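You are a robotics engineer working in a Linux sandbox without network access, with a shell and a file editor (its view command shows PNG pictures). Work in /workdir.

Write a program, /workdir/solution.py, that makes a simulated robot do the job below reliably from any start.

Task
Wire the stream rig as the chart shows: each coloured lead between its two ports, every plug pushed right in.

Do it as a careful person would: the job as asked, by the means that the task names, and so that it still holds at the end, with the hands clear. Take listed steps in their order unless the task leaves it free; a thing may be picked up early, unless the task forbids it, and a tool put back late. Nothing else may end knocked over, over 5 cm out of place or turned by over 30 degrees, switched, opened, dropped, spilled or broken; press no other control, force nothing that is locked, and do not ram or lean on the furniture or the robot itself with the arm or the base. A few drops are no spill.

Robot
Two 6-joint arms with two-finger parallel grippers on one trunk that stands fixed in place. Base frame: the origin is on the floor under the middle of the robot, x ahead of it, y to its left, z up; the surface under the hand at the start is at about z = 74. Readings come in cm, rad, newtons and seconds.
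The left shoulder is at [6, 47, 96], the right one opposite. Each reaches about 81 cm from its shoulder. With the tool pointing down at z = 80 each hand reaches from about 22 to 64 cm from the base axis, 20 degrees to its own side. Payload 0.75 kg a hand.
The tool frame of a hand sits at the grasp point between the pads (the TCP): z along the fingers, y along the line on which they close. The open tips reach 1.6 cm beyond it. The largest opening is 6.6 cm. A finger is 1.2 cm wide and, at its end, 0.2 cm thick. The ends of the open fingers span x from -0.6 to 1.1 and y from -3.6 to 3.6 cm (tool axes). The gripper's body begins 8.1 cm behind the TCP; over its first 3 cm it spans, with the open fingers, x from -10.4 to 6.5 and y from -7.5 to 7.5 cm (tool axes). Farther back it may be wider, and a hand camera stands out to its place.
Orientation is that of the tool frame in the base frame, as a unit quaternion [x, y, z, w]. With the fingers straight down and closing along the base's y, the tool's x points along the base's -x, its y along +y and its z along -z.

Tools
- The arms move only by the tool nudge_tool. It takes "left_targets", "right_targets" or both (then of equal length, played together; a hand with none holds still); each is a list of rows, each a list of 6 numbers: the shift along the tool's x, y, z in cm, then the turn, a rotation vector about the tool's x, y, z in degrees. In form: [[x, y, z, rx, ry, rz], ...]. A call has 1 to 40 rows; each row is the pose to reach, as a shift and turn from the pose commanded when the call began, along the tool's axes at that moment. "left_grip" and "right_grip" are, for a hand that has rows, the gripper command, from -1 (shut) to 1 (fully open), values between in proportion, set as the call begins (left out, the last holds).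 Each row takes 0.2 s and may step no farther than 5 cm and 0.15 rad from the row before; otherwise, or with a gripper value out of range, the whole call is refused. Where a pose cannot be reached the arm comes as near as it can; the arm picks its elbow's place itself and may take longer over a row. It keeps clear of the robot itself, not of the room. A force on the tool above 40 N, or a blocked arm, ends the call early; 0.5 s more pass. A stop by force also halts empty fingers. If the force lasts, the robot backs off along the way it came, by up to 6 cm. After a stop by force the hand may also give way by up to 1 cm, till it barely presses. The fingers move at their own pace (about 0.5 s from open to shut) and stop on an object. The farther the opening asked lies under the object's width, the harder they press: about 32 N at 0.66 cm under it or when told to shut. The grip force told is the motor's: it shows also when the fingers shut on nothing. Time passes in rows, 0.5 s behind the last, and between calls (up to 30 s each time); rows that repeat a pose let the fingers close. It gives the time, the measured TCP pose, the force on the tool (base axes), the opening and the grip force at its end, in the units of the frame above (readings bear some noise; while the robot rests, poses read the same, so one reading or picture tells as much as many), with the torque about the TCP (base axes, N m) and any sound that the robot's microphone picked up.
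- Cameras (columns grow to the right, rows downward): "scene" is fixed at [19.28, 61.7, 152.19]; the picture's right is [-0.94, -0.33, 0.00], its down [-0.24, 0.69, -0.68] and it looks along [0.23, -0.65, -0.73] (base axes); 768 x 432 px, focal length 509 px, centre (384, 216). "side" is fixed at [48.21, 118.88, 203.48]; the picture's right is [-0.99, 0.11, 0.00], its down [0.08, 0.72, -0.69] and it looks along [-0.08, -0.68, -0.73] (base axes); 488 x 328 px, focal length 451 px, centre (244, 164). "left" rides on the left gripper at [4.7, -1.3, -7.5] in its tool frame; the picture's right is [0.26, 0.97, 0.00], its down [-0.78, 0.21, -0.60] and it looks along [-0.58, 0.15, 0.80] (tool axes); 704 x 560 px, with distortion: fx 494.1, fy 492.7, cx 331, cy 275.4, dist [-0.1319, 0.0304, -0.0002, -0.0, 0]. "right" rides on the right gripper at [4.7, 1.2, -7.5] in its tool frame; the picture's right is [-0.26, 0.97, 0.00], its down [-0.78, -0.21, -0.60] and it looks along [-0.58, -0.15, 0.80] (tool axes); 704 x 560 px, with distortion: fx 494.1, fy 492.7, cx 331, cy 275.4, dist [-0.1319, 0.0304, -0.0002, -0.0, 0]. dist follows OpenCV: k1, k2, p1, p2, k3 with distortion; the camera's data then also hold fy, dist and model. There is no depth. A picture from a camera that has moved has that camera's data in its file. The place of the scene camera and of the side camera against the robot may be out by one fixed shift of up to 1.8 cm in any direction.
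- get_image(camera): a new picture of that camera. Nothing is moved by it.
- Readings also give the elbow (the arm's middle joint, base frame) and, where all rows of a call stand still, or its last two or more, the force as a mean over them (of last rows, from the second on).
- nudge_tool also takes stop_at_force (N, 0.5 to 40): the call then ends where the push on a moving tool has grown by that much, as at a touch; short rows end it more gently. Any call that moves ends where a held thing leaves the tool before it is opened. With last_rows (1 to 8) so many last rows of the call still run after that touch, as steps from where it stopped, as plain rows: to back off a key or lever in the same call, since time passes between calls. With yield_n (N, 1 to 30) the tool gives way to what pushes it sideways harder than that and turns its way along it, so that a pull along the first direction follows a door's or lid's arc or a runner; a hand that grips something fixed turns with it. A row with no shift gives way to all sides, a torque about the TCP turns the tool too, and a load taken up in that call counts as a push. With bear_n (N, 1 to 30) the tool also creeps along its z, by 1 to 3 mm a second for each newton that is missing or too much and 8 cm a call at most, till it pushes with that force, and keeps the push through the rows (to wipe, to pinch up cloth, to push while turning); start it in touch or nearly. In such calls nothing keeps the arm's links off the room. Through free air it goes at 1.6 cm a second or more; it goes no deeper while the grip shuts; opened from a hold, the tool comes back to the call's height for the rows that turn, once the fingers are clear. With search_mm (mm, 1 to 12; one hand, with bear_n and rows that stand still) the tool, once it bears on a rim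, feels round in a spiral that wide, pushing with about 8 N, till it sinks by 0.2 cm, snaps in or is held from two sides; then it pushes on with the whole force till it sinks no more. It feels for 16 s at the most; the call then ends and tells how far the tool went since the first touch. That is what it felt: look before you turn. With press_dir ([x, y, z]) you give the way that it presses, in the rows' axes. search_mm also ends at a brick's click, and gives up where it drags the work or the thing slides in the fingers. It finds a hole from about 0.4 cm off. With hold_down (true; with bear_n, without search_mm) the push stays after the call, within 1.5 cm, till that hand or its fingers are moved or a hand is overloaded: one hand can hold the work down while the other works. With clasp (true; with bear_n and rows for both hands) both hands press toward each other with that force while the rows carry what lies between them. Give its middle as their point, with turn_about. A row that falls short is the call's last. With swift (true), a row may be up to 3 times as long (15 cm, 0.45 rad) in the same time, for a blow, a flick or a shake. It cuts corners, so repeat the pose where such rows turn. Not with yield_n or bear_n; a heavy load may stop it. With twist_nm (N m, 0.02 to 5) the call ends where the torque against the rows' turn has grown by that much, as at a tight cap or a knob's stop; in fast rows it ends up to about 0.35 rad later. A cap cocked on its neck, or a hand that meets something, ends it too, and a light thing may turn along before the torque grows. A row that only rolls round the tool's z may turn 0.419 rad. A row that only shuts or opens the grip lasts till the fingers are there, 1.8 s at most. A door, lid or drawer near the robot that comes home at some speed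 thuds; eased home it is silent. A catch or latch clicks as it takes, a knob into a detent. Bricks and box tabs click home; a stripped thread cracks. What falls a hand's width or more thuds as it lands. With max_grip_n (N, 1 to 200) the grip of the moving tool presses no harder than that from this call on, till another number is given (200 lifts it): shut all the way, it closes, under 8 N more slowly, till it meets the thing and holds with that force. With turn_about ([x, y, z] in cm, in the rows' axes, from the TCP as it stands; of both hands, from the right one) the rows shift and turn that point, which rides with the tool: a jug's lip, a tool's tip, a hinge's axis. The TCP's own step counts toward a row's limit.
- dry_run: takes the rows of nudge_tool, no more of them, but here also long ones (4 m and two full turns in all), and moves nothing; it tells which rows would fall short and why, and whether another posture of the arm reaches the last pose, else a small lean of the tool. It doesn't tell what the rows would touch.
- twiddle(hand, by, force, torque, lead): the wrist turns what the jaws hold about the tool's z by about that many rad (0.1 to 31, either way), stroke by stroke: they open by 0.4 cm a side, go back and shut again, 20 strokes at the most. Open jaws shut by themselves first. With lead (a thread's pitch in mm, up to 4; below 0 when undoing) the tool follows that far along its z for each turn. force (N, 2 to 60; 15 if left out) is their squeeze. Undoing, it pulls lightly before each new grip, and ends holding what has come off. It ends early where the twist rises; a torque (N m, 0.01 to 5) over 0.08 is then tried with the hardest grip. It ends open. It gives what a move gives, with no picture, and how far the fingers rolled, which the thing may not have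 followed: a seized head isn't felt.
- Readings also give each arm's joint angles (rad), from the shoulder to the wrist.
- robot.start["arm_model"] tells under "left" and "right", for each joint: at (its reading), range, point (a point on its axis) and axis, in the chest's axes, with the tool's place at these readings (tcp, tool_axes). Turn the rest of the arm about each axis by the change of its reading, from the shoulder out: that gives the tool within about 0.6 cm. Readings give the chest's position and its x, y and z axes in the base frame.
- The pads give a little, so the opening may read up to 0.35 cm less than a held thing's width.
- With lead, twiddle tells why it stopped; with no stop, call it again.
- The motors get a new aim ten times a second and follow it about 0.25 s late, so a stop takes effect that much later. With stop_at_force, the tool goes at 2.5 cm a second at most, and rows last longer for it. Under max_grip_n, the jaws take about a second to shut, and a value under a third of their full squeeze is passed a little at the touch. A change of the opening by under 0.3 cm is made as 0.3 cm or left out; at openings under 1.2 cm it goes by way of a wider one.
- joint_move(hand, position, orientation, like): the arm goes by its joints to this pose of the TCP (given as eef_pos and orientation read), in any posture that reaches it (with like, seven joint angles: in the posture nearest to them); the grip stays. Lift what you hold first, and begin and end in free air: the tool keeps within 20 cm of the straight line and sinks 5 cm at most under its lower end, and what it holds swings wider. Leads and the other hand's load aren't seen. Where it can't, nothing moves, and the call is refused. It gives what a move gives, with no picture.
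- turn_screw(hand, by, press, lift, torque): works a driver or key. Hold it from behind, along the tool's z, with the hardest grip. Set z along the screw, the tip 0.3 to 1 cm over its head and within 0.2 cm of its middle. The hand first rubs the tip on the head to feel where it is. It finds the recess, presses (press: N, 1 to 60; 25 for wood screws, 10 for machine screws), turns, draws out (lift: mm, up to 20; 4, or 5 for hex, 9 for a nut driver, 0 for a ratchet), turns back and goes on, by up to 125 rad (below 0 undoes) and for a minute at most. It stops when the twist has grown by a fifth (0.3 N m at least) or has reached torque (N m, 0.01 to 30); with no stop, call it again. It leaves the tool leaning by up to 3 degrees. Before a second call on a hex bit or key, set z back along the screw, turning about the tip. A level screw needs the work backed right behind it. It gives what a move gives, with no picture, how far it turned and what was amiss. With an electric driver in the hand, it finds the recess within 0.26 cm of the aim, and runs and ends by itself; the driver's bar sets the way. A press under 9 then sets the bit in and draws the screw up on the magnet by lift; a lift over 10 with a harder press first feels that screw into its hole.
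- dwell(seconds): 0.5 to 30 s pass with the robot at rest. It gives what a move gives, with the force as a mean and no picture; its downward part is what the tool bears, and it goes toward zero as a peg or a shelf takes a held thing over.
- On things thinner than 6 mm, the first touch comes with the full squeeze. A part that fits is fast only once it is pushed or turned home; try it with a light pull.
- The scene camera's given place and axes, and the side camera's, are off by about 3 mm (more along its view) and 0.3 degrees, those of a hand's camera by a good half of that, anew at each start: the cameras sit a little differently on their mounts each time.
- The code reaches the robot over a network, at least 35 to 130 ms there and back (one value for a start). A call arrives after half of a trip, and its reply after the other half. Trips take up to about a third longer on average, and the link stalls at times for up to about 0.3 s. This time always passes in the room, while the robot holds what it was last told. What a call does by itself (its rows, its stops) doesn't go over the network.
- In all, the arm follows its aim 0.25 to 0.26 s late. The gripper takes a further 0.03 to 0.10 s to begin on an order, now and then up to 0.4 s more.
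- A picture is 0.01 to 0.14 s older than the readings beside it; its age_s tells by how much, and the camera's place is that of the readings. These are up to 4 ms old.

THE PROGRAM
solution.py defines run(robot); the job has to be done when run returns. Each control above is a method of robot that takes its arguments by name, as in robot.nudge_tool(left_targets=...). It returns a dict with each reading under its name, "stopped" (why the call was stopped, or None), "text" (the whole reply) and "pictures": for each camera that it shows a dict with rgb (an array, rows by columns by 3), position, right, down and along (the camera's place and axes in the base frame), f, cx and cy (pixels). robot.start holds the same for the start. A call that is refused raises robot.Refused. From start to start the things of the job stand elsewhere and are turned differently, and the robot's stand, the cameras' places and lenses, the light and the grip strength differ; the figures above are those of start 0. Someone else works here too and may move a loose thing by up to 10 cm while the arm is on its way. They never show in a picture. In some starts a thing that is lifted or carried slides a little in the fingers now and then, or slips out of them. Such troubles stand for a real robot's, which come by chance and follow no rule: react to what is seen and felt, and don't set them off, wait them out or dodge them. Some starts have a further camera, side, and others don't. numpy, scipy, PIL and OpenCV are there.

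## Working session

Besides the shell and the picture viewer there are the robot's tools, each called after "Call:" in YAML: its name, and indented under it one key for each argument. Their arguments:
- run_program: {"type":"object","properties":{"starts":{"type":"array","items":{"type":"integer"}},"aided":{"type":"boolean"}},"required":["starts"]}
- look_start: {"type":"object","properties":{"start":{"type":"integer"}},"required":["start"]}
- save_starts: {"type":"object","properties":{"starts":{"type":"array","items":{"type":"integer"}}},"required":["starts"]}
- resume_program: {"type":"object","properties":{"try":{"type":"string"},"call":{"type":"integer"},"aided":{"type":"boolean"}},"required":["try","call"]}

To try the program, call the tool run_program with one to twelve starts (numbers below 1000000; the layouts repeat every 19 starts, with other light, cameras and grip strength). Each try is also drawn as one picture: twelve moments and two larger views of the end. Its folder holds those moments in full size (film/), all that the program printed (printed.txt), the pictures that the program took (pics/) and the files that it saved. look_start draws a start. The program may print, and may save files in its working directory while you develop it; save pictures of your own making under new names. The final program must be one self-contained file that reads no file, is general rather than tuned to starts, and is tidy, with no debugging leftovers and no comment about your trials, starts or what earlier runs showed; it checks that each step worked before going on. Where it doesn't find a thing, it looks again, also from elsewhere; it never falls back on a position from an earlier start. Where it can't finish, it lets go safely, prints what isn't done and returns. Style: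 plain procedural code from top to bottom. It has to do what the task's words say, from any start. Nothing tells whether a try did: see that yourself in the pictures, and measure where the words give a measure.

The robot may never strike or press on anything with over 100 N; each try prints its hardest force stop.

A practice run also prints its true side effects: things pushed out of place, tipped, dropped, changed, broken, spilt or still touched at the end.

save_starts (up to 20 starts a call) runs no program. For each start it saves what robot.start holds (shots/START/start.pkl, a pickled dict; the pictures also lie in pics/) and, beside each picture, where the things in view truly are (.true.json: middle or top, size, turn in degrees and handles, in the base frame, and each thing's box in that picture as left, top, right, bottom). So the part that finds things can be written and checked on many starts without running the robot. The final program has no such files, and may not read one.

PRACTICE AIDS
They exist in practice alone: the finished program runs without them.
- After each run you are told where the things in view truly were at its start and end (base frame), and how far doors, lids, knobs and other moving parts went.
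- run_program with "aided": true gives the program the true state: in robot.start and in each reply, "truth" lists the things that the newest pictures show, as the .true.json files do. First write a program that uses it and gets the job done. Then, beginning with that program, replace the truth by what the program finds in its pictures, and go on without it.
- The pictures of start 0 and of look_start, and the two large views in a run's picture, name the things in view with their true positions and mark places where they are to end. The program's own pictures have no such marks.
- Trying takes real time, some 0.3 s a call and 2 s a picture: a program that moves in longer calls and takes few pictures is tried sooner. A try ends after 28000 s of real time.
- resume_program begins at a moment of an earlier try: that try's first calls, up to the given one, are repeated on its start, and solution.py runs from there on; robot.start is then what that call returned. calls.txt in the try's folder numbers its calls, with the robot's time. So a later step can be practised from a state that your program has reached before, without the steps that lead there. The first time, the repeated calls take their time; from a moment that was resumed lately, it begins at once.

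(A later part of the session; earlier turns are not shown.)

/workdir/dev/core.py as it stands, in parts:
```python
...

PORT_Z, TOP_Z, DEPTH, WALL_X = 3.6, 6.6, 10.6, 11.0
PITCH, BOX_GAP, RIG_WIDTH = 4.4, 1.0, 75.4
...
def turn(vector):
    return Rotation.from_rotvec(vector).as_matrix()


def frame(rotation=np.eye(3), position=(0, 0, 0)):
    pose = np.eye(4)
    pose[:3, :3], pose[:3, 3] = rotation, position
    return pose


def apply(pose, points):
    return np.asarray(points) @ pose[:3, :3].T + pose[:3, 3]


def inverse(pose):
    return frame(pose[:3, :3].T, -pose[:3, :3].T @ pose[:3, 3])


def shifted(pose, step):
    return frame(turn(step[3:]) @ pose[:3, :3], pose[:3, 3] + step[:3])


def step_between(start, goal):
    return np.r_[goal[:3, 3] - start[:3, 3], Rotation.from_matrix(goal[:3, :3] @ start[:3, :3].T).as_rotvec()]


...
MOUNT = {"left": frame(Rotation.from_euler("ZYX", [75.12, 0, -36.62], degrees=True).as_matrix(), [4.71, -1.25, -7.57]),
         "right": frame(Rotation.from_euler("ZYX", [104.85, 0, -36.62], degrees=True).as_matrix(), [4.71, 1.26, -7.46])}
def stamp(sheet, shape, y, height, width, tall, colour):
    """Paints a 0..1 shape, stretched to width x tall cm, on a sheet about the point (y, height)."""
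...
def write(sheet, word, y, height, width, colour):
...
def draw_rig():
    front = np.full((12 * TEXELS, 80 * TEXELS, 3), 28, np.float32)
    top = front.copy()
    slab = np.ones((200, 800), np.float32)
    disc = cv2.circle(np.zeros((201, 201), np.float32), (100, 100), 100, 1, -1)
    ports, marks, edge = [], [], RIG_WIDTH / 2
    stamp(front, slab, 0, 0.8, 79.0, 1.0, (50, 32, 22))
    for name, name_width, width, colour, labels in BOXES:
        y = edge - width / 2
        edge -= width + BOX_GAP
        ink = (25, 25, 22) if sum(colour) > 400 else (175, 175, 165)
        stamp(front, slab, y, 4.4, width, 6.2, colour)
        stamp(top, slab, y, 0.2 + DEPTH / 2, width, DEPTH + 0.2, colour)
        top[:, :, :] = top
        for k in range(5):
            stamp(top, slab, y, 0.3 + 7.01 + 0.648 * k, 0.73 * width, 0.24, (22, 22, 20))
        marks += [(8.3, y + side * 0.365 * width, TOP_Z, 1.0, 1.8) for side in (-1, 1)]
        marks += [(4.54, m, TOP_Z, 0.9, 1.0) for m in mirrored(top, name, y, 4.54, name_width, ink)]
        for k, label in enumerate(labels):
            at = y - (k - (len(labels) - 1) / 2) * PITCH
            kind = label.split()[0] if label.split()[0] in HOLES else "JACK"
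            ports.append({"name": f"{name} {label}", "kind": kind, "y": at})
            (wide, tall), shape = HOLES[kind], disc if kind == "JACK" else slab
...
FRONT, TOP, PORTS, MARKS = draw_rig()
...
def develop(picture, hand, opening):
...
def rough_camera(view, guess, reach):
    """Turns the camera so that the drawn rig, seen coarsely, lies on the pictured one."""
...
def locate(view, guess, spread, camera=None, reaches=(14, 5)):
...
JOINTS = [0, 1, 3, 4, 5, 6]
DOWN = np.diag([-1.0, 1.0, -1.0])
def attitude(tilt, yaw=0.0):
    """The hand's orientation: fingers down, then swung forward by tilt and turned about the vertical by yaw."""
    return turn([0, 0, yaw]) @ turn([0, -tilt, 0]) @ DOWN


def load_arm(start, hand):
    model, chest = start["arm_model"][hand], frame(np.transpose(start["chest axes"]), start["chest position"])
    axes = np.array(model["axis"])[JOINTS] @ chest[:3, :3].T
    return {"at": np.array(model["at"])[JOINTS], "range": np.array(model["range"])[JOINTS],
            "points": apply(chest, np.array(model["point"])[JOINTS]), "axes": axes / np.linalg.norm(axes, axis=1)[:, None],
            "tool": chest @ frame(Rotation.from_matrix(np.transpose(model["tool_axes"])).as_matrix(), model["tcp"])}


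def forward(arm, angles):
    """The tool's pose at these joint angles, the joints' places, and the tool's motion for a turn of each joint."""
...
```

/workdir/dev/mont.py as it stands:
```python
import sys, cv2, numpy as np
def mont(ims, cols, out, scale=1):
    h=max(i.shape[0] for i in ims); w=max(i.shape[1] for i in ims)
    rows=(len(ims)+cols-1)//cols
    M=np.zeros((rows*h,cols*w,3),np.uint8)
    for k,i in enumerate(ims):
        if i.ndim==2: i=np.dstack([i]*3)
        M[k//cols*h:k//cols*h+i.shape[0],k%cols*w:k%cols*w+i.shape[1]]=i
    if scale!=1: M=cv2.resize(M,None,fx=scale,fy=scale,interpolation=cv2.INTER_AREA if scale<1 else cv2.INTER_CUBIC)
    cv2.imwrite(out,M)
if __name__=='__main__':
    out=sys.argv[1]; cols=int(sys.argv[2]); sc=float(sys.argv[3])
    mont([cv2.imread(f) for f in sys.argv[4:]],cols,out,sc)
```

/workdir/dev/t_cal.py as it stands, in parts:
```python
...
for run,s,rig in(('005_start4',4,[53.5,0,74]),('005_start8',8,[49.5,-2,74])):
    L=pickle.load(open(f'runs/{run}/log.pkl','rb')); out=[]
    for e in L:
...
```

```bash
cd /workdir; python3 - <<'EOF'
s=open('dev/core.py').read()
s=s.replace("PORT_Z, TOP_Z, DEPTH, WALL_X = 3.6, 6.6, 10.6, 11.0","TABLE_Z, PORT_Z, TOP_Z, DEPTH, WALL_X = 74.0, 4.05, 7.05, 10.6, 11.0")
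s=s.replace("stamp(front, slab, 0, 0.8, 79.0, 1.0, (50, 32, 22))","stamp(front, slab, 0, 1.25, 79.0, 1.0, (50, 32, 22))")
s=s.replace("stamp(front, slab, y, 4.4, width, 6.2, colour)","stamp(front, slab, y, 4.85, width, 6.2, colour)")
s=s.replace("        top[:, :, :] = top\n","")
open('dev/core.py','w').write(s)
EOF
cat > dev/arm.py <<'EOF'
from core import *
from types import SimpleNamespace

HANDS = ("left", "right")
PRIOR = np.r_[8, 10, 0.05, 0.05, np.tile([0.03, 0.015, 0.015, 0.06, 0.05, 0.06] + [0.2] * 3 + [0.004] * 3, 2)]
JITTER = np.diag([0.04] * 3 + [0.0012] * 3) ** 2
RIG_GUESS = np.array([52.0, 0, TABLE_Z])


def begin(robot):
    return SimpleNamespace(robot=robot, reading=robot.start, arms={hand: load_arm(robot.start, hand) for hand in HANDS},
                           errors=np.zeros(28), doubt=np.diag(PRIOR ** 2), sightings=[])


def part(hand):
    return slice(4, 16) if hand == "left" else slice(16, 28)


def rig_pose(job):
    return frame(turn([0, 0, job.errors[3]]), RIG_GUESS + job.errors[:3])


def angles_of(job, hand):
    return np.array(job.reading[f"{hand}_joint angles"])[JOINTS]


def read_pose(job, hand):
    return frame(Rotation.from_quat(job.reading[f"{hand}_orientation"]).as_matrix(), job.reading[f"{hand}_eef_pos"])


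def tool_pose(job, hand):
    """Where the hand truly is, in the rig's frame."""
    arm, angles = job.arms[hand], angles_of(job, hand)
    true = forward(arm, angles + job.errors[part(hand)][:6])[0]
    return inverse(rig_pose(job)) @ true @ inverse(forward(arm, angles)[0]) @ read_pose(job, hand)


def mount(job, hand):
    slip = job.errors[part(hand)][6:]
    return MOUNT[hand] @ frame(turn(slip[3:]), slip[:3])


def expected_camera(job, hand, angles, carried):
    """The camera's pose in the rig's frame and its slopes against the errors; carried is its read pose on the tool."""
    to_rig, own = inverse(rig_pose(job)), job.errors[part(hand)]
    tool, points, motion = forward(job.arms[hand], angles + own[:6])
    camera = to_rig @ tool @ carried @ frame(turn(own[9:]), own[6:9])
    axes, slopes = to_rig[:3, :3] @ motion[3:], np.zeros((6, 28))
    slopes[:3, :3], slopes[:, 3] = -to_rig[:3, :3], [camera[1, 3], -camera[0, 3], 0, 0, 0, -1]
    swing = np.cross(axes.T, camera[:3, 3] - apply(to_rig, points)).T
    slopes[:, part(hand)] = np.c_[np.vstack([swing, axes]), np.kron(np.eye(2), camera[:3, :3])]
    return camera, slopes


def calibrate(job, rounds):
    for _ in range(rounds):
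        stiffness, pull = np.diag(PRIOR ** -2.0), -job.errors / PRIOR ** 2
        for hand, angles, carried, camera, weight in job.sightings:
            expected, slopes = expected_camera(job, hand, angles, carried)
            miss = step_between(expected, camera)
            weight = weight / (1 + miss @ weight @ miss / 60) if len(job.sightings) > 8 else weight
            stiffness, pull = stiffness + slopes.T @ weight @ slopes, pull + slopes.T @ weight @ miss
        job.doubt = np.linalg.inv(stiffness)
        job.errors = job.errors + job.doubt @ pull


def study(job, hand, picture):
    """Finds where a hand's picture was taken from, and learns the arm's errors from it."""
    view, angles = develop(picture, hand, job.reading[f"{hand}_width"]), angles_of(job, hand)
    carried = inverse(forward(job.arms[hand], angles)[0]) @ view["read"]
    guess, slopes = expected_camera(job, hand, angles, carried)
    spread = slopes @ job.doubt @ slopes.T + JITTER
    vague = np.sqrt(np.trace(spread[:3, :3])) / 20 + np.sqrt(np.trace(spread[3:, 3:]))
    if vague < 0.02:
        camera, evidence, misses = locate(view, guess, 4 * spread, reaches=(10, 4))
    else:
        twists = (0, -0.06, 0.06, -0.12, 0.12) if vague > 0.06 else (0,)
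        reach = int(np.clip(vague * 900, 40, 240)) // 5 * 5
        rough = max((rough_camera(view, guess @ frame(turn([0, 0, twist])), reach) for twist in twists), key=lambda found: found[1])
        camera, evidence, misses = locate(view, guess, 4 * spread, rough[0], (20, 10, 4))
    view["marks"] = int((misses < 1).sum())
    view["sure"] = view["marks"] >= (3 if vague < 0.02 else 15) and view["marks"] > 0.6 * len(misses)
    view["camera"] = camera if view["sure"] else guess
    view["guess"] = guess
    if view["sure"]:
        job.sightings.append((hand, angles, carried, camera, evidence @ np.linalg.inv(np.eye(6) + JITTER @ evidence)))
        calibrate(job, 4 if vague > 0.02 else 1)
    return view


def look(job, hand):
    return study(job, hand, job.robot.get_image(camera=hand)["pictures"][hand])


def solve(arm, goal, angles):
    """The joint angles that bring the tool to the goal (base frame), or None."""
    for _ in range(40):
        pose, _, motion = forward(arm, angles)
        miss = step_between(pose, goal)
        if np.abs(miss * [1, 1, 1, 20, 20, 20]).max() < 0.003:
            return angles
        change = np.linalg.solve(motion, miss)
        angles = np.clip(angles + change * min(1, 0.4 / np.abs(change).max()), *arm["range"].T)
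    return None


def posture(job, hand, goal):
    """The joint readings at which the hand is truly at the goal (rig frame), or None."""
    arm, goal = job.arms[hand], rig_pose(job) @ goal
    wrist = apply(goal, [0, 0, -20]) - arm["points"][1]
    stretch = np.linalg.norm(wrist)
    if stretch > 60.3:
        return None
    swing = np.arctan2(abs(wrist[1]), wrist[0])
    angles = solve(arm, goal, np.array([swing, 0.3, 1.8, -0.4, 0.8, swing]))
    return None if angles is None else angles - job.errors[part(hand)][:6]


def rows_to(job, hand, goal, pace):
    angles = posture(job, hand, goal)
    if angles is None:
        raise ValueError(f"out of reach {hand} {goal}")
    arm, now = job.arms[hand], angles_of(job, hand)
    here = forward(arm, now)[0]
    move = inverse(read_pose(job, hand)) @ forward(arm, angles)[0] @ inverse(here) @ read_pose(job, hand)
    move = inverse(read_pose(job, hand)) @ forward(arm, angles)[0]
    shift, spin = move[:3, 3], Rotation.from_matrix(move[:3, :3]).as_rotvec()
    count = int(min(40, max(1, np.ceil(np.linalg.norm(shift) / pace), np.ceil(np.linalg.norm(spin) / 0.12))))
    return [(np.r_[shift, np.degrees(spin)] * k / count).tolist() for k in range(1, count + 1)]


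def nudge(job, hand, rows, opening=None, **options):
    if opening is not None:
        options[f"{hand}_grip"] = float(np.clip(opening / 3.3 - 1, -1, 1))
    job.reading = job.robot.nudge_tool(**{f"{hand}_targets": rows}, **options)
    return job.reading["stopped"]


def go(job, hand, goal, pace=3.0, opening=None, **options):
    return nudge(job, hand, rows_to(job, hand, goal, pace), opening, **options)


def settle(job, hand, goal, tolerance=0.15, tries=4):
    for _ in range(tries):
        if np.linalg.norm(tool_pose(job, hand)[:3, 3] - goal[:3, 3]) < tolerance:
            break
        go(job, hand, goal)
EOF
cat > dev/dbg.py <<'EOF'
from arm import *
import pickle
np.set_printoptions(precision=2,suppress=True,linewidth=200)
LOG=[]
def state(job,h,tag=''):
    r=job.reading; T=tool_pose(job,h)
    e=Rotation.from_matrix(T[:3,:3]@DOWN.T).as_euler('ZXY',degrees=True)
    print(f"{tag:10s}",h[0],T[:3,3],'yaw,roll,tilt',e*[1,1,-1],'F',np.array(r[h+'_contact_force']),'w',r[h+'_width'],r[h+'_grasp_force'],'t',r['clock'],r['stopped'] or '',
          ' '.join(l for l in r['text'].split('\n') if not l.startswith(('left','right','chest','clock')))[:300])
def snap(job,h,tag=''):
    q=job.robot.get_image(camera=h)
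    job.truth=q.get('truth')
    if h in HANDS:
        v=study(job,h,q['pictures'][h])
        LOG.append(dict(tag=tag,hand=h,pic=q['pictures'][h],camera=v['camera'],truth=job.truth,errors=job.errors.copy(),tool=tool_pose(job,h),r={k:x for k,x in job.reading.items() if k not in('pictures','truth')}))
        d=step_between(v['guess'],v['camera'])
        print(f"  pic {len(LOG)-1} {tag}",h[0],'marks',v['marks'],v['sure'],d[:3],np.degrees(d[3:]))
        return v
def things(job,name):
    T=job.truth; T=T['things'] if isinstance(T,dict) and 'things' in T else T
    if isinstance(T,dict): T=[t for v in T.values() for t in (v['things'] if isinstance(v,dict) else v)]
    out=[]
    for t in T:
        if t['name']==name:
            out.append((apply(inverse(rig_pose(job)),t['centre']),np.radians(t['yaw']+90)-job.errors[3],t['tilt'],t))
    return sorted(out,key=lambda o:-o[0][1])
def save(job):
    pickle.dump(LOG,open('log.pkl','wb'))
    pickle.dump((job.errors,job.doubt,job.sightings),open('job.pkl','wb'))
def warm(job):
    for h in HANDS:
        v=study(job,h,job.robot.start['pictures'][h]); print(h,v['marks'],v['sure'])
EOF
cat > solution.py <<'EOF'
import sys; sys.path.insert(0,'/workdir/dev')
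from dbg import *
def run(robot):
    job=begin(robot); warm(job)
    go(job,'right',frame(DOWN,[-24,-35,26]))
    h='left'
    for p,t in (([-14,5,14],35),([-12,18,12],20),([-12,30,14],5)):
        go(job,h,frame(attitude(np.radians(t)),p)); snap(job,h)
    print(job.errors[:16]); print(str(job.truth)[:300])
    c,yaw,_,t=things(job,'blue plug')[0]; print(c,yaw,t)
    R=attitude(np.radians(10),yaw)
    above=frame(R,c+[0,0,5]); go(job,h,above,opening=3.2); settle(job,h,above); state(job,h,'above'); snap(job,h,'above')
    at=frame(R,c+[0,0,1.2]); go(job,h,at,pace=1.5); state(job,h,'down'); settle(job,h,at); state(job,h,'down'); snap(job,h,'down')
    nudge(job,h,[[0]*6],opening=0); state(job,h,'shut'); snap(job,h,'shut'); print(things(job,'blue plug'))
    go(job,h,frame(R,c+[-1,0,5]),pace=1.5); state(job,h,'lift'); snap(job,h,'lift'); print(things(job,'blue plug'))
    up=frame(attitude(np.radians(10)),[-4,PORTS[0]['y'],PORT_Z+1.2]); go(job,h,up); settle(job,h,up); state(job,h,'pre'); snap(job,h,'pre'); print(things(job,'blue plug'))
    snap(job,'scene')
    save(job)
EOF
```

```text
(no output)
```

Call:
run_program:
  starts: [0]
  aided: true

```text
start 0: the program ran to its end; ended at 22 s after 23 calls; force stops 0; side effects: rig blue lead a is still touched; picture: runs/006_start0/film.png
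truly, at the start (base frame, cm): blue lead middle [37.8, 27.3, 74.3]; blue plug middle [48.5, 27.7, 74.7], turned -102.0 degrees; blue plug middle [47.5, 22.6, 74.7], turned -102.0 degrees; red lead middle [40.6, 9.5, 74.4]; red plug middle [48.3, 16.6, 74.5], turned -61.0 degrees; red plug middle [50.5, 11.9, 74.5], turned -60.0 degrees; black lead middle [33.3, 8.4, 74.6]; black plug middle [40.7, 15.9, 74.6], turned -58.0 degrees; black plug middle [42.4, 11.4, 74.7], turned -51.0 degrees; purple lead middle [34.3, 6.1, 74.5]; purple plug middle [43.9, 2.6, 74.6], turned -126.0 degrees; purple plug middle [41.9, -1.0, 74.6], turned -119.0 degrees; yellow lead middle [39.6, -10.2, 74.3]; yellow plug middle [49.6, -7.0, 74.7], turned -87.0 degrees; yellow plug middle [49.9, -12.1, 74.7], turned -87.0 degrees; orange lead middle [36.6, -17.0, 74.3]
truly, at the end (base frame, cm): blue lead middle [38.7, 31.9, 75.3]; blue plug middle [49.2, 37.3, 78.2], turned -89.0 degrees; blue plug middle [47.6, 22.8, 74.7], turned -118.0 degrees; red lead middle [40.6, 9.5, 74.4]; red plug middle [48.3, 16.6, 74.5], turned -61.0 degrees; red plug middle [50.5, 11.9, 74.5], turned -60.0 degrees; black lead middle [33.3, 8.4, 74.6]; black plug middle [40.7, 15.9, 74.6], turned -58.0 degrees; black plug middle [42.4, 11.4, 74.7], turned -51.0 degrees; purple lead middle [34.3, 6.1, 74.5]; purple plug middle [43.9, 2.6, 74.6], turned -126.0 degrees; purple plug middle [41.9, -1.0, 74.6], turned -119.0 degrees; yellow lead middle [39.6, -10.2, 74.3]; yellow plug middle [49.6, -7.0, 74.7], turned -87.0 degrees; yellow plug middle [49.9, -12.1, 74.7], turned -87.0 degrees; orange lead middle [36.6, -17.0, 74.3]
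p_z': 74.7}, {'name': 'blue plug', 'centre': [48.5, 27.7, 74.7], 'size': [1.5, 1.4, 4.8], 'yaw': -102.0, 'tilt': 90, 'foot_top_z': [74.0, 75.4]}, {'nam
[-4.58 26.    0.71] -0.2008887364961334 {'name': 'blue plug', 'centre': [48.5, 27.7, 74.7], 'size': [1.5, 1.4, 4.8], 'yaw': -102.0, 'tilt': 90, 'foot_top_z': [74.0, 75.4]}
above      l [-4.56 25.95  5.61] yaw,roll,tilt [-11.73   0.33   9.98] F [-4.8  2.2  3.1] w 3.19 0.1 t 13.4  
  pic 3 above l marks 16 True [ 0.03 -0.05 -0.05] [ 0.01 -0.02  0.02]
down       l [-4.43 25.75  2.21] yaw,roll,tilt [-11.73   0.04  10.11] F [-3.1  0.9  2.8] w 3.19 0.1 t 14.8  
down       l [-4.56 25.95  1.82] yaw,roll,tilt [-11.26   0.01  10.23] F [-0.5  0.7  1.3] w 3.19 0.1 t 16.3  
  pic 4 down l marks 0 False [0. 0. 0.] [0. 0. 0.]
shut       l [-4.6  25.97  1.77] yaw,roll,tilt [-11.39  -0.09  10.24] F [ 2.2 -0.4  6.1] w 1.4 32.4 t 17.4  
  pic 5 shut l marks 0 False [0. 0. 0.] [0. 0. 0.]
[(array([-4.49, 26.4 ,  0.71]), np.float64(-0.16563119462794576), 90, {'name': 'blue plug', 'centre': [48.6, 28.1, 74.7], 'size': [1.5, 1.4, 4.8], 'yaw': -100.0, 'tilt': 90, 'foot_top_z': [74.0, 75.4]}), (array([-5.54, 20.89,  0.71]), np.float64(-0.20053777966783237), 90, {'name': 'blue plug', 'centre': [47.5, 22.6, 74.7], 'size': [1.5, 1.4, 4.8], 'yaw': -102.0, 'tilt': 90, 'foot_top_z': [74.0, 75.4]})]
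lift       l [-5.67 26.47  4.52] yaw,roll,tilt [-11.02   0.29   8.91] F [ 5.9 -2.7 -5.1] w 1.4 32.1 t 18.8  
  pic 6 lift l marks 5 True [ 0.03 -0.04 -0.03] [-0.    0.    0.01]
[(array([-5.59, 26.88,  3.51]), np.float64(-0.1655937279996392), 89, {'name': 'blue plug', 'centre': [47.5, 28.6, 77.5], 'size': [1.5, 1.4, 4.8], 'yaw': -100.0, 'tilt': 89, 'foot_top_z': [76.7, 78.2]}), (array([-5.54, 20.88,  0.71]), np.float64(-0.2005003130395258), 90, {'name': 'blue plug', 'centre': [47.5, 22.6, 74.7], 'size': [1.5, 1.4, 4.8], 'yaw': -102.0, 'tilt': 90, 'foot_top_z': [74.0, 75.4]})]
pre        l [-4.04 35.22  5.31] yaw,roll,tilt [-0.   -0.29 10.04] F [ 1.1 -1.5 -2.9] w 1.4 32.2 t 22.1  
  pic 7 pre l marks 5 True [-0.01 -0.02 -0.04] [-0.03 -0.08 -0.03]
[(array([-3.94, 35.58,  4.21]), np.float64(0.026349622569229954), 90, {'name': 'blue plug', 'centre': [49.2, 37.3, 78.2], 'size': [1.5, 1.4, 4.8], 'yaw': -89.0, 'tilt': 90, 'foot_top_z': [77.5, 78.9]}), (array([-5.42, 21.06,  0.71]), np.float64(-0.47979586050912565), 90, {'name': 'blue plug', 'centre': [47.6, 22.8, 74.7], 'size': [1.5, 1.4, 4.8], 'yaw': -118.0, 'tilt': 90, 'foot_top_z': [74.0, 75.4]})]
```

```bash
cd /workdir; ls runs/006_start0/pics; cd runs/006_start0/pics; python3 /workdir/dev/mont.py /workdir/view/a.png 2 1 $(ls *_left.png | tail -5 | sed -n '1p;2p;3p;5p')
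```

```text
000_left.json
000_left.png
000_right.json
000_right.png
000_scene.json
000_scene.png
000_side.json
000_side.png
004_left.json
004_left.png
006_left.json
006_left.png
008_left.json
008_left.png
012_left.json
012_left.png
016_left.json
016_left.png
018_left.json
018_left.png
021_left.json
021_left.png
025_left.json
025_left.png
026_scene.json
026_scene.png
```

View /workdir/view/a.png

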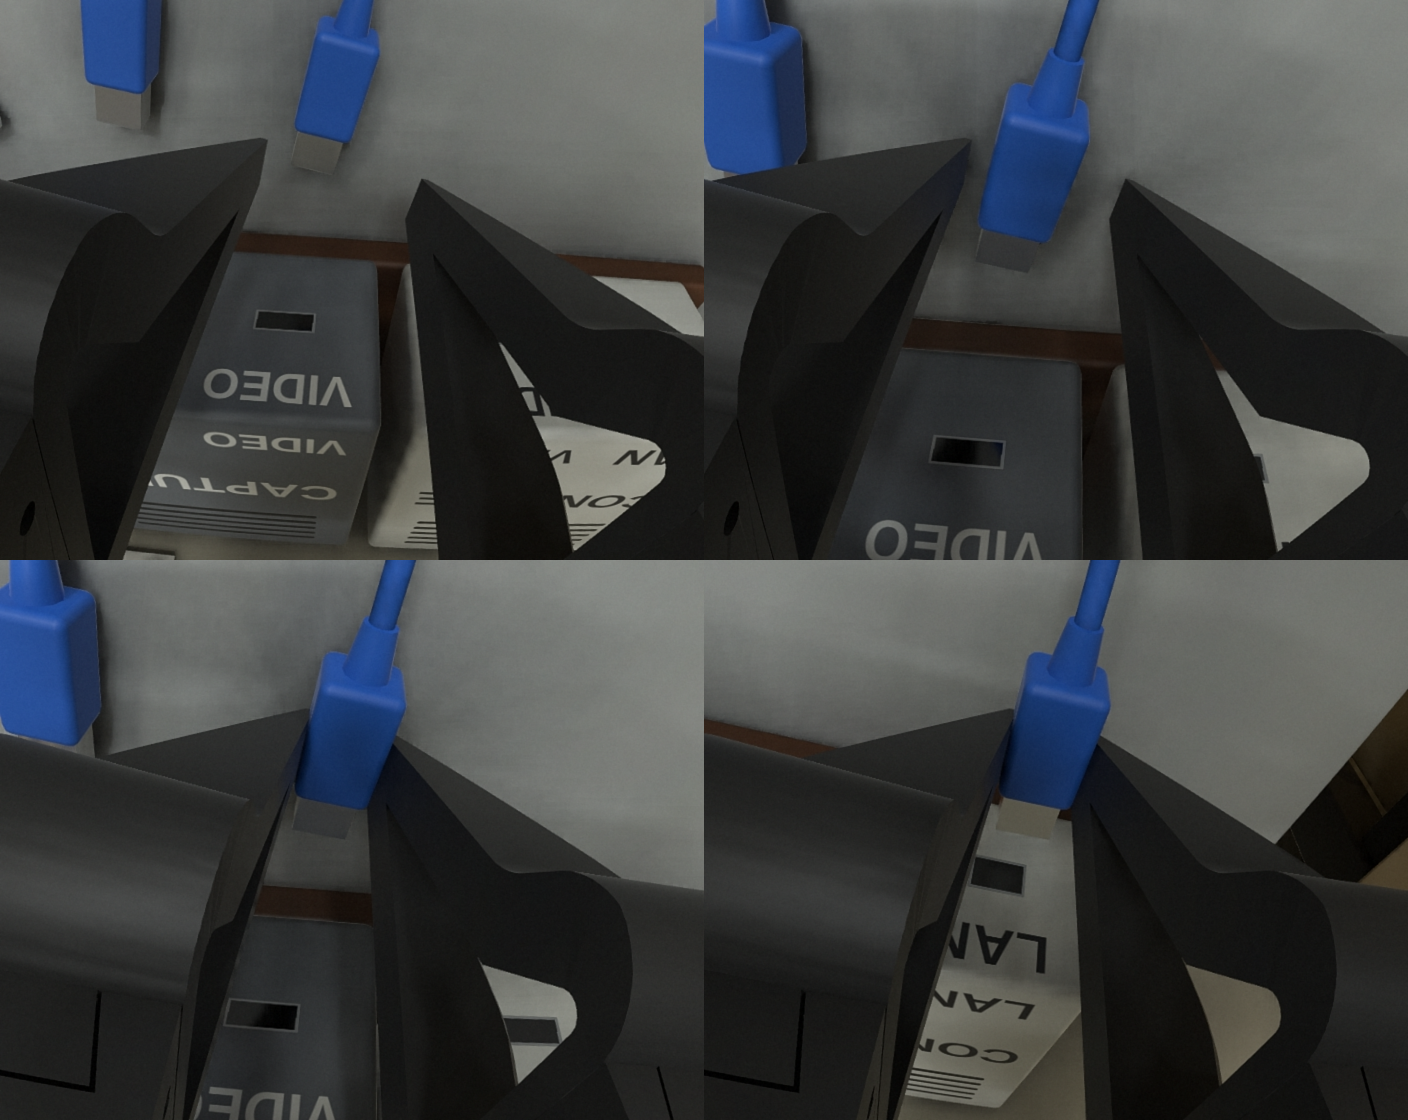

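```bash
cd /workdir; cat > solution.py <<'EOF'
import sys; sys.path.insert(0,'/workdir/dev')
from dbg import *
def tr(job,name):
    print('     truth',[(o[0].round(2).tolist(),round(float(np.degrees(o[1]))),o[2]) for o in things(job,name)])
def run(robot):
    job=begin(robot); warm(job)
    for h,s in (('right',-1),('left',1)):
        for p,t in (([-14,5*s,14],35),([-12,18*s,12],20),([-12,30*s,14],5)):
            go(job,h,frame(attitude(np.radians(t)),p)); snap(job,h)
    print(job.errors[:16])
    for which,port,tilt,mode in ((0,0,10,'plain'),(1,4,30,'search')):
        go(job,h,frame(attitude(np.radians(15)),[-10,25,10]),opening=3.2); snap(job,h)
        c,yaw,_,t=things(job,'blue plug')[which]
        R=attitude(np.radians(tilt),yaw); fwd=turn([0,0,yaw])@[1,0,0]
        tipoff=R@[0.25,0,1.52]
        p=c-tipoff; p[2]=0.25-tipoff[2]+0.5*np.sin(np.radians(tilt)); p=p+fwd*0.2
        above=frame(R,p+[0,0,3]); go(job,h,above,opening=3.2); settle(job,h,above); snap(job,h,'above')
        at=frame(R,p); go(job,h,at,pace=1.5); settle(job,h,at); state(job,h,'down')
        nudge(job,h,[[0]*6],opening=0); state(job,h,'shut')
        go(job,h,frame(R,p+[-1,0,4]),pace=1.5); state(job,h,'lift'); snap(job,h,'lift'); tr(job,'blue plug')
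        c2=things(job,'blue plug')[which][0]
        inhand=apply(inverse(tool_pose(job,h)),c2); inhand[1]=0; print('inhand',inhand)
        R=attitude(np.radians(tilt))
        def G(x,dy=0,dz=0): return frame(R,np.array([x-2.4,PORTS[port]['y']+dy,PORT_Z+dz])-R@inhand)
        off=(0,0) if mode=='plain' else (0.25,0.15)
        go(job,h,G(-2,*off)); settle(job,h,G(-2,*off)); go(job,h,G(-0.4,*off),pace=0.8); settle(job,h,G(-0.4,*off),0.08); state(job,h,'pre'); print(G(-0.4)[:3,3]); snap(job,h,'pre'); tr(job,'blue plug')
        d=R.T@[1,0,0]
        if mode=='plain':
            for k in range(7):
                nudge(job,h,[list(d*0.4)+[0,0,0]]*3); state(job,h,'push')
                if abs(job.reading[h+'_contact_force'][0])>25: break
        else:
            nudge(job,h,[[0]*6]*3,bear_n=20,search_mm=5,press_dir=list(d)); state(job,h,'search')
            nudge(job,h,[[0]*6]*3,bear_n=25,press_dir=list(d)); state(job,h,'bear')
        snap(job,h,'in'); tr(job,'blue plug')
        nudge(job,h,[[0]*6],opening=3.2); state(job,h,'open'); snap(job,h,'open'); tr(job,'blue plug')
        T=tool_pose(job,h); go(job,h,shifted(T,np.r_[-1,0,4,0,0,0])); snap(job,h,'away'); tr(job,'blue plug')
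    save(job)
EOF
```

```text
(no output)
```

Call:
run_program:
  starts: [0]
  aided: true

```text
start 0: the program ran to its end; ended at 67 s after 69 calls; force stops 1, the hardest at 40 N; side effects: none; picture: runs/007_start0/film.png
truly, at the start (base frame, cm): blue lead middle [37.8, 27.3, 74.3]; blue plug middle [48.5, 27.7, 74.7], turned -102.0 degrees; blue plug middle [47.5, 22.6, 74.7], turned -102.0 degrees; red lead middle [40.6, 9.5, 74.4]; red plug middle [48.3, 16.6, 74.5], turned -61.0 degrees; red plug middle [50.5, 11.9, 74.5], turned -60.0 degrees; black lead middle [33.3, 8.4, 74.6]; black plug middle [40.7, 15.9, 74.6], turned -58.0 degrees; black plug middle [42.4, 11.4, 74.7], turned -51.0 degrees; purple lead middle [34.3, 6.1, 74.5]; purple plug middle [43.9, 2.6, 74.6], turned -126.0 degrees; purple plug middle [41.9, -1.0, 74.6], turned -119.0 degrees; yellow lead middle [39.6, -10.2, 74.3]; yellow plug middle [49.6, -7.0, 74.7], turned -87.0 degrees; yellow plug middle [49.9, -12.1, 74.7], turned -87.0 degrees; orange lead middle [36.6, -17.0, 74.3]
truly, at the end (base frame, cm): blue lead middle [43.5, 26.6, 76.4]; blue plug middle [52.0, 37.1, 78.0], turned -89.0 degrees; blue plug middle [52.6, 16.4, 78.0], turned -90.0 degrees; red lead middle [40.6, 9.5, 74.4]; red plug middle [48.3, 16.6, 74.5], turned -61.0 degrees; red plug middle [50.5, 11.9, 74.5], turned -60.0 degrees; black lead middle [33.3, 8.4, 74.6]; black plug middle [40.7, 15.9, 74.6], turned -58.0 degrees; black plug middle [42.4, 11.4, 74.7], turned -51.0 degrees; purple lead middle [34.3, 6.1, 74.5]; purple plug middle [43.9, 2.6, 74.6], turned -126.0 degrees; purple plug middle [41.9, -1.0, 74.6], turned -119.0 degrees; yellow lead middle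 [39.6, -10.2, 74.3]; yellow plug middle [49.6, -7.0, 74.7], turned -87.0 degrees; yellow plug middle [49.9, -12.1, 74.7], turned -87.0 degrees; orange lead middle [36.6, -17.0, 74.3]
), ([-5.58, 20.95, 0.72], -34, 90)]
  pic 12 away l marks 10 True [-0.01  0.01 -0.02] [-0.1  -0.01  0.03]
     truth [([-1.2, 35.25, 4.02], 1, 89), ([-5.58, 20.95, 0.72], -34, 90)]
  pic 13  l marks 23 True [-0.01 -0.02  0.01] [-0.05  0.03  0.03]
  pic 14 above l marks 14 True [-0.    0.01  0.05] [-0.02  0.1  -0.12]
down       l [-5.9  21.09  1.98] yaw,roll,tilt [-33.45  -0.07  29.98] F [1.7 1.6 1.8] w 3.19 0.1 t 48.9  
shut       l [-5.91 21.18  1.91] yaw,roll,tilt [-33.38   0.15  29.78] F [0.4 0.9 3.3] w 1.4 31.9 t 50.0  
lift       l [-7.01 21.32  4.9 ] yaw,roll,tilt [-33.62  -0.13  29.11] F [ 5.6 -2.2 -5.5] w 1.4 31.8 t 51.3  
  pic 15 lift l marks 0 False [0. 0. 0.] [0. 0. 0.]
     truth [([-1.22, 35.28, 4.02], 1, 89), ([-6.5, 21.27, 3.82], -34, 90)]
inhand [0.13 0.   1.16]
pre        l [-3.46 14.81  4.92] yaw,roll,tilt [-0.09  0.29 29.48] F [ 1.9 -2.5 -1.4] w 1.4 31.8 t 58.1  
[-3.27 14.4   5.12]
  pic 16 pre l marks 2 False [0. 0. 0.] [0. 0. 0.]
     truth [([-1.22, 35.18, 4.02], 1, 90), ([-2.89, 14.87, 3.82], -1, 90)]
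search     l [-1.07 14.4   5.18] yaw,roll,tilt [-1.09  0.77 27.58] F [-4.5  3.4  4. ] w 1.4 31.8 t 63.3 stopped in row 3 (left hand): it sank and bears again, or is held from two sides; the commanded pose is now the measured one the left tool went since the first touch: [0.93, -0.05, -0.01] heard: snap stopped in row 3 (left hand): it sank and bears again, or is held from two sides; the commanded pose is now the measured one
bear       l [-1.03 14.35  5.1 ] yaw,roll,tilt [-0.41  1.84 25.89] F [-2.2  0.2  2.7] w 1.4 32.0 t 64.7 stopped in row 3 (left hand): the force on the tool passed its limit at 40 N (the readings are from after the stop); the commanded pose is now the measured one stops so far: 1, the hardest at 40 N stopped in row 3 (left hand): the force on the tool passed its limit at 40 N (the readings are from after the stop); the commanded pose is now the measured one
  pic 17 in l marks 5 True [0.   0.01 0.02] [-0.06  0.02 -0.05]
     truth [([-1.22, 35.18, 4.02], 1, 90), ([-0.59, 14.48, 4.02], 0, 91)]
open       l [-1.05 14.27  5.1 ] yaw,roll,tilt [-0.36  1.59 25.78] F [-0.3  0.   0.6] w 3.19 0.0 t 65.9  stops so far: 1, the hardest at 40 N
  pic 18 open l marks 10 True [ 0.02  0.01 -0.05] [-0.02  0.01 -0.  ]
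     truth [([-1.21, 35.18, 4.02], 1, 90), ([-0.59, 14.48, 4.02], 0, 90)]
  pic 19 away l marks 16 True [ 0.02  0.   -0.01] [ 0.01 -0.05  0.01]
     truth [([-1.21, 35.18, 4.02], 1, 90), ([-0.59, 14.48, 4.02], 0, 90)]
```

```bash
cd /workdir; cat $(ls -d runs/* | tail -1)/printed.txt | cut -c1-330
```

```text
left 89 True
right 71 True
  pic 0  r marks 39 True [-0.29 -0.16 -0.29] [-0.06  0.34  0.22]
  pic 1  r marks 44 True [ 0.07 -0.    0.08] [-0.1   0.09  0.12]
  pic 2  r marks 31 True [ 0.01 -0.    0.03] [-0.03 -0.06 -0.01]
  pic 3  l marks 46 True [-0.04  0.16  0.08] [ 0.36  0.11 -0.03]
  pic 4  l marks 45 True [-0.01 -0.01  0.02] [-0.03  0.04 -0.02]
  pic 5  l marks 44 True [-0.05 -0.03  0.  ] [-0.13  0.11 -0.  ]
[ 1.16  1.87 -0.02 -0.   -0.   -0.    0.01  0.01  0.01 -0.03 -0.13  0.08 -0.05  0.   -0.   -0.  ]
  pic 6  l marks 23 True [-0.07  0.01 -0.  ] [0.01 0.13 0.04]
  pic 7 above l marks 17 True [ 0.02 -0.02 -0.03] [ 0.   -0.04 -0.05]
down       l [-4.58 25.93  1.78] yaw,roll,tilt [-11.94   0.14   9.9 ] F [ 6.  -1.5  0.3] w 3.19 0.0 t 22.7  
shut       l [-4.63 25.8   1.75] yaw,roll,tilt [-12.28   0.15   9.78] F [ 2.4 -1.2 -0.1] w 1.4 32.2 t 23.6  
lift       l [-5.8  26.    5.22] yaw,roll,tilt [-12.31   0.14   8.97] F [ 6.7 -3.2 -4.3] w 1.4 31.7 t 24.8  
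  pic 8 lift l marks 7 True [ 0.06 -0.03 -0.02] [ 0.01 -0.01  0.  ]
     truth [([-5.9, 26.19, 4.22], -11, 90), ([-5.69, 20.69, 0.72], -12, 90)]
inhand [0.29 0.   0.97]
pre        l [-2.71 35.16  5.1 ] yaw,roll,tilt [ 0.02  0.03 10.07] F [-6.2  1.6  1.9] w 1.4 31.7 t 29.1  
[-2.68 35.2   5.05]
  pic 9 pre l marks 4 True [ 0.    0.03 -0.04] [-0.01 -0.08 -0.13]
     truth [([-2.82, 35.2, 4.12], 1, 91), ([-5.6, 20.99, 0.72], -32, 90)]
push       l [-2.23 35.23  5.05] yaw,roll,tilt [-0.1   0.16 10.08] F [-6.2  1.4  1. ] w 1.4 31.9 t 30.6  
push       l [-1.73 35.16  5.06] yaw,roll,tilt [-0.1   0.15 10.08] F [-7.3  1.4  1.7] w 1.4 31.5 t 31.7  
push       l [-1.57 35.16  4.98] yaw,roll,tilt [-0.1   0.25  9.72] F [-9.7  1.2  4.1] w 1.4 32.5 t 32.9  
push       l [-1.23 35.19  4.99] yaw,roll,tilt [-0.1   0.25  9.61] F [-9.2  2.4  3.4] w 1.4 32.2 t 34.0  
push       l [-1.11 35.16  5.  ] yaw,roll,tilt [-0.11  0.24  9.26] F [-15.    2.1   6.4] w 1.4 32.0 t 35.2  
push       l [-1.01 35.18  4.99] yaw,roll,tilt [-0.22  0.35  8.68] F [-23.7   4.3  10.1] w 1.4 31.8 t 36.3  
push       l [-1.01 35.19  4.99] yaw,roll,tilt [-0.22  0.44  7.88] F [-33.8   6.7  17.4] w 1.4 31.8 t 37.5  
  pic 10 in l marks 3 True [-0.04 -0.01  0.  ] [ 0.01 -0.05 -0.13]
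     truth [([-1.2, 35.28, 4.02], 1, 89), ([-5.58, 20.97, 0.72], -34, 90)]
open       l [-1.03 34.47  4.99] yaw,roll,tilt [-0.04 -0.15  7.89] F [-28.2   2.7  15.7] w 3.19 0.1 t 38.6  
  pic 11 open l marks 8 True [-0.06  0.01  0.02] [-0.02 -0.04 -0.11]
     truth [([-1.2, 35.26, 4.02], 1, 89), ([-5.58, 20.95, 0.72], -34, 90)]
  pic 12 away l marks 10 True [-0.01  0.01 -0.02] [-0.1  -0.01  0.03]
     truth [([-1.2, 35.25, 4.02], 1, 89), ([-5.58, 20.95, 0.72], -34, 90)]
  pic 13  l marks 23 True [-0.01 -0.02  0.01] [-0.05  0.03  0.03]
  pic 14 above l marks 14 True [-0.    0.01  0.05] [-0.02  0.1  -0.12]
down       l [-5.9  21.09  1.98] yaw,roll,tilt [-33.45  -0.07  29.98] F [1.7 1.6 1.8] w 3.19 0.1 t 48.9  
shut       l [-5.91 21.18  1.91] yaw,roll,tilt [-33.38   0.15  29.78] F [0.4 0.9 3.3] w 1.4 31.9 t 50.0  
lift       l [-7.01 21.32  4.9 ] yaw,roll,tilt [-33.62  -0.13  29.11] F [ 5.6 -2.2 -5.5] w 1.4 31.8 t 51.3  
  pic 15 lift l marks 0 False [0. 0. 0.] [0. 0. 0.]
     truth [([-1.22, 35.28, 4.02], 1, 89), ([-6.5, 21.27, 3.82], -34, 90)]
inhand [0.13 0.   1.16]
pre        l [-3.46 14.81  4.92] yaw,roll,tilt [-0.09  0.29 29.48] F [ 1.9 -2.5 -1.4] w 1.4 31.8 t 58.1  
[-3.27 14.4   5.12]
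  pic 16 pre l marks 2 False [0. 0. 0.] [0. 0. 0.]
     truth [([-1.22, 35.18, 4.02], 1, 90), ([-2.89, 14.87, 3.82], -1, 90)]
search     l [-1.07 14.4   5.18] yaw,roll,tilt [-1.09  0.77 27.58] F [-4.5  3.4  4. ] w 1.4 31.8 t 63.3 stopped in row 3 (left hand): it sank and bears again, or is held from two sides; the commanded pose is now the measured one the left tool went since the first touch: [0.93, -0.05, -0.01] heard: snap stopped in row 3 (left han
bear       l [-1.03 14.35  5.1 ] yaw,roll,tilt [-0.41  1.84 25.89] F [-2.2  0.2  2.7] w 1.4 32.0 t 64.7 stopped in row 3 (left hand): the force on the tool passed its limit at 40 N (the readings are from after the stop); the commanded pose is now the measured one stops so far: 1, the hardest at 40 N stopped in row 3 (left hand):
  pic 17 in l marks 5 True [0.   0.01 0.02] [-0.06  0.02 -0.05]
     truth [([-1.22, 35.18, 4.02], 1, 90), ([-0.59, 14.48, 4.02], 0, 91)]
open       l [-1.05 14.27  5.1 ] yaw,roll,tilt [-0.36  1.59 25.78] F [-0.3  0.   0.6] w 3.19 0.0 t 65.9  stops so far: 1, the hardest at 40 N
  pic 18 open l marks 10 True [ 0.02  0.01 -0.05] [-0.02  0.01 -0.  ]
     truth [([-1.21, 35.18, 4.02], 1, 90), ([-0.59, 14.48, 4.02], 0, 90)]
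  pic 19 away l marks 16 True [ 0.02  0.   -0.01] [ 0.01 -0.05  0.01]
     truth [([-1.21, 35.18, 4.02], 1, 90), ([-0.59, 14.48, 4.02], 0, 90)]
```

```bash
cd /workdir; cat > dev/show.py <<'EOF'
import sys,pickle,glob; sys.path.insert(0,'/workdir/dev')
from mont import *
run=sorted(glob.glob('/workdir/runs/*'+sys.argv[1]+'*'))[-1]
L=pickle.load(open(run+'/log.pkl','rb'))
cols=int(sys.argv[2]); sc=float(sys.argv[3]); crop=sys.argv[4]
ims=[]
for k in sys.argv[5:]:
    im=np.ascontiguousarray(L[int(k)]['pic']['rgb'][...,::-1])
    if crop!='-':
        a,b,c,d=map(int,crop.split(',')); im=im[b:d,a:c].copy()
    im=np.uint8(255*(im/255)**0.75)
    cv2.putText(im,k+' '+L[int(k)]['tag'],(3,14),0,.5,(0,255,255),1); ims.append(im)
mont(ims,cols,'/workdir/view/a.png',sc)
EOF
python3 dev/show.py 007 4 1.2 200,0,480,400 9 10 11 12 16 17 18 19
```

```text
(no output)
```

View /workdir/view/a.png

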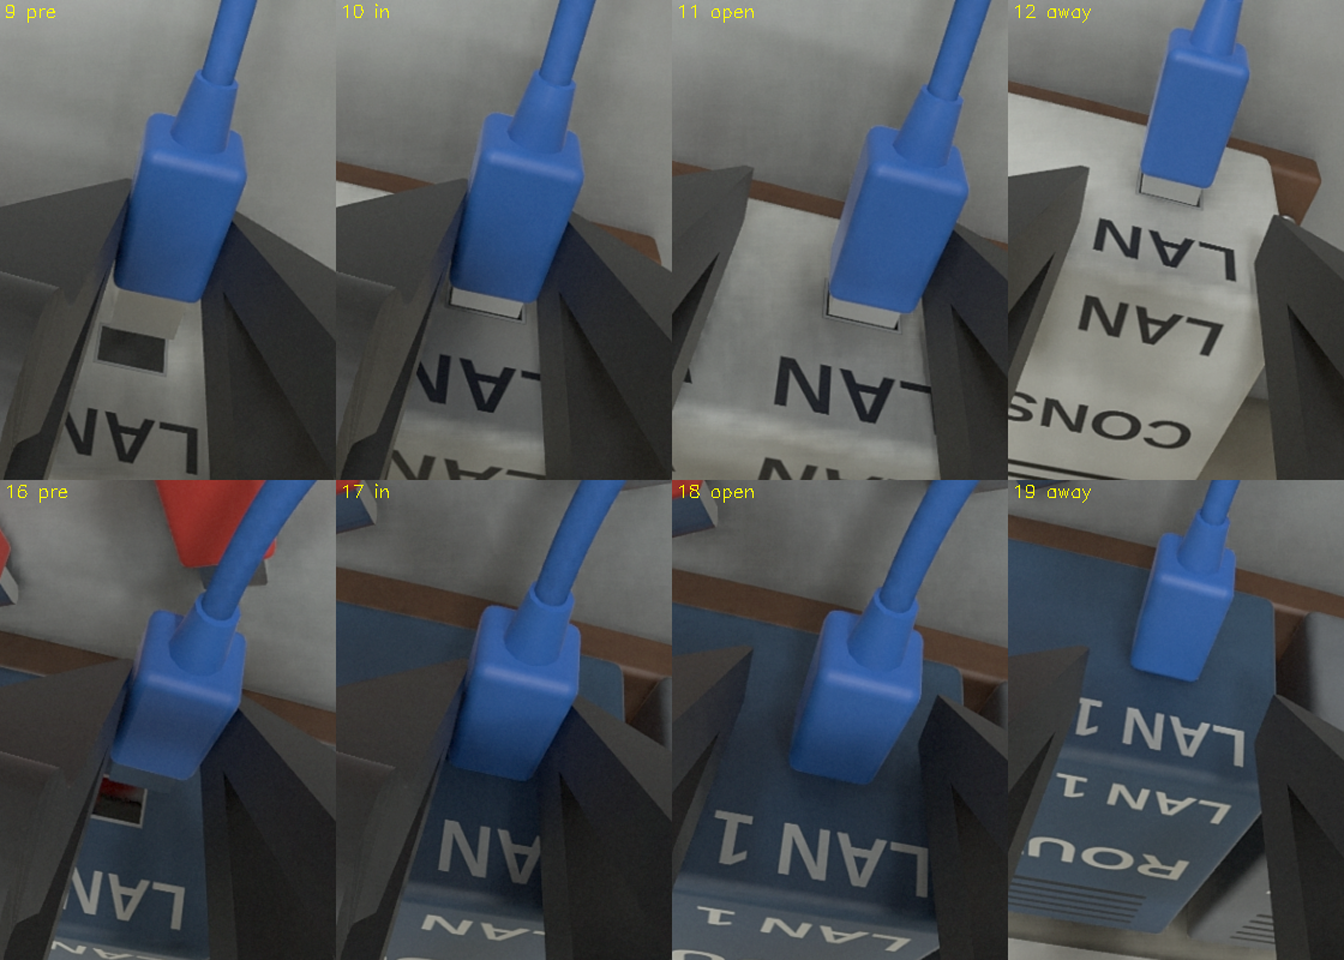

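```bash
cd /workdir; cat > solution.py <<'EOF'
import sys; sys.path.insert(0,'/workdir/dev')
from dbg import *
def run(robot):
    job=begin(robot); warm(job)
    go(job,'right',frame(DOWN,[-24,-35,26]))
    rng=np.random.default_rng(0); D=[]
    h='left'; cmd=read_pose(job,h)
    def rec(tag):
        r=job.reading; D.append((tag,cmd.copy(),angles_of(job,h),read_pose(job,h),np.r_[r[h+'_contact_force'],r[h+'_ft_torque']],r['clock']))
    def to(goal,tag,extra=0):
        nonlocal cmd
        m=inverse(cmd)@goal; sh,sp=m[:3,3],Rotation.from_matrix(m[:3,:3]).as_rotvec()
        n=int(max(1,np.ceil(np.linalg.norm(sh)/3),np.ceil(np.linalg.norm(sp)/.12)))
        rows=[(np.r_[sh,np.degrees(sp)]*k/n).tolist() for k in range(1,n+1)]
        nudge(job,h,rows+rows[-1:]*extra); cmd=goal; rec(tag)
    rec('start')
    for p,t in (([47,5,84],35),([47,18,84],20),([47,33,84],10),([36,5,80],30)):
        G=frame(attitude(np.radians(t)),p); to(G,'far')
        q0=solve(job.arms[h],G,angles_of(job,h))
        for sd in (0.05,0.02,0.01):
            for k in range(14):
                to(forward(job.arms[h],q0+rng.normal(0,sd,6))[0],'s%g'%sd)
                if k%5==4: to(cmd,'rest',3)
    pickle.dump((D,job.arms[h]),open('fr.pkl','wb'))
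EOF
cat > dev/t_fr.py <<'EOF'
import sys,pickle,glob; sys.path.insert(0,'/workdir/dev')
from arm import *
np.set_printoptions(precision=2,suppress=True,linewidth=200)
im=np.full((2*2*300,6*300//2*2,3),255,np.uint8)[:900]
for n,f in enumerate(sorted(glob.glob('runs/*/fr.pkl'))[-3:]):
    D,arm=pickle.load(open(f,'rb')); prev=None; rows=[]
    for tag,cmd,q,read,F,t in D:
        q=solve(arm,read,q); qc=solve(arm,cmd,q)
        if qc is None: prev=q; continue
        if prev is not None: rows.append((tag,qc-prev,qc-q,q-prev,forward(arm,q)[2].T@np.r_[F[:3]/100,F[3:]]))
        prev=q
    for j in range(6):
        x0,y0=j*300+150,n*300+150
        cv2.line(im,(x0-140,y0),(x0+140,y0),(200,200,200)); cv2.line(im,(x0,y0-140),(x0,y0+140),(200,200,200))
        for tag,a,e,m,tau in rows:
            cv2.circle(im,(int(x0+np.clip(a[j],-.07,.07)*2000),int(y0-e[j]*5000)),2,(0,0,255) if tag=='rest' else (0,0,0),-1)
        E=np.array([r[2][j] for r in rows]); T=np.array([r[4][j] for r in rows]); print(j,np.polyfit(E,T,1),np.corrcoef(E,T)[0,1].round(3),np.percentile(E,[5,95])*1000)
cv2.imwrite('view/a.png',im)
EOF
```

```text
(no output)
```

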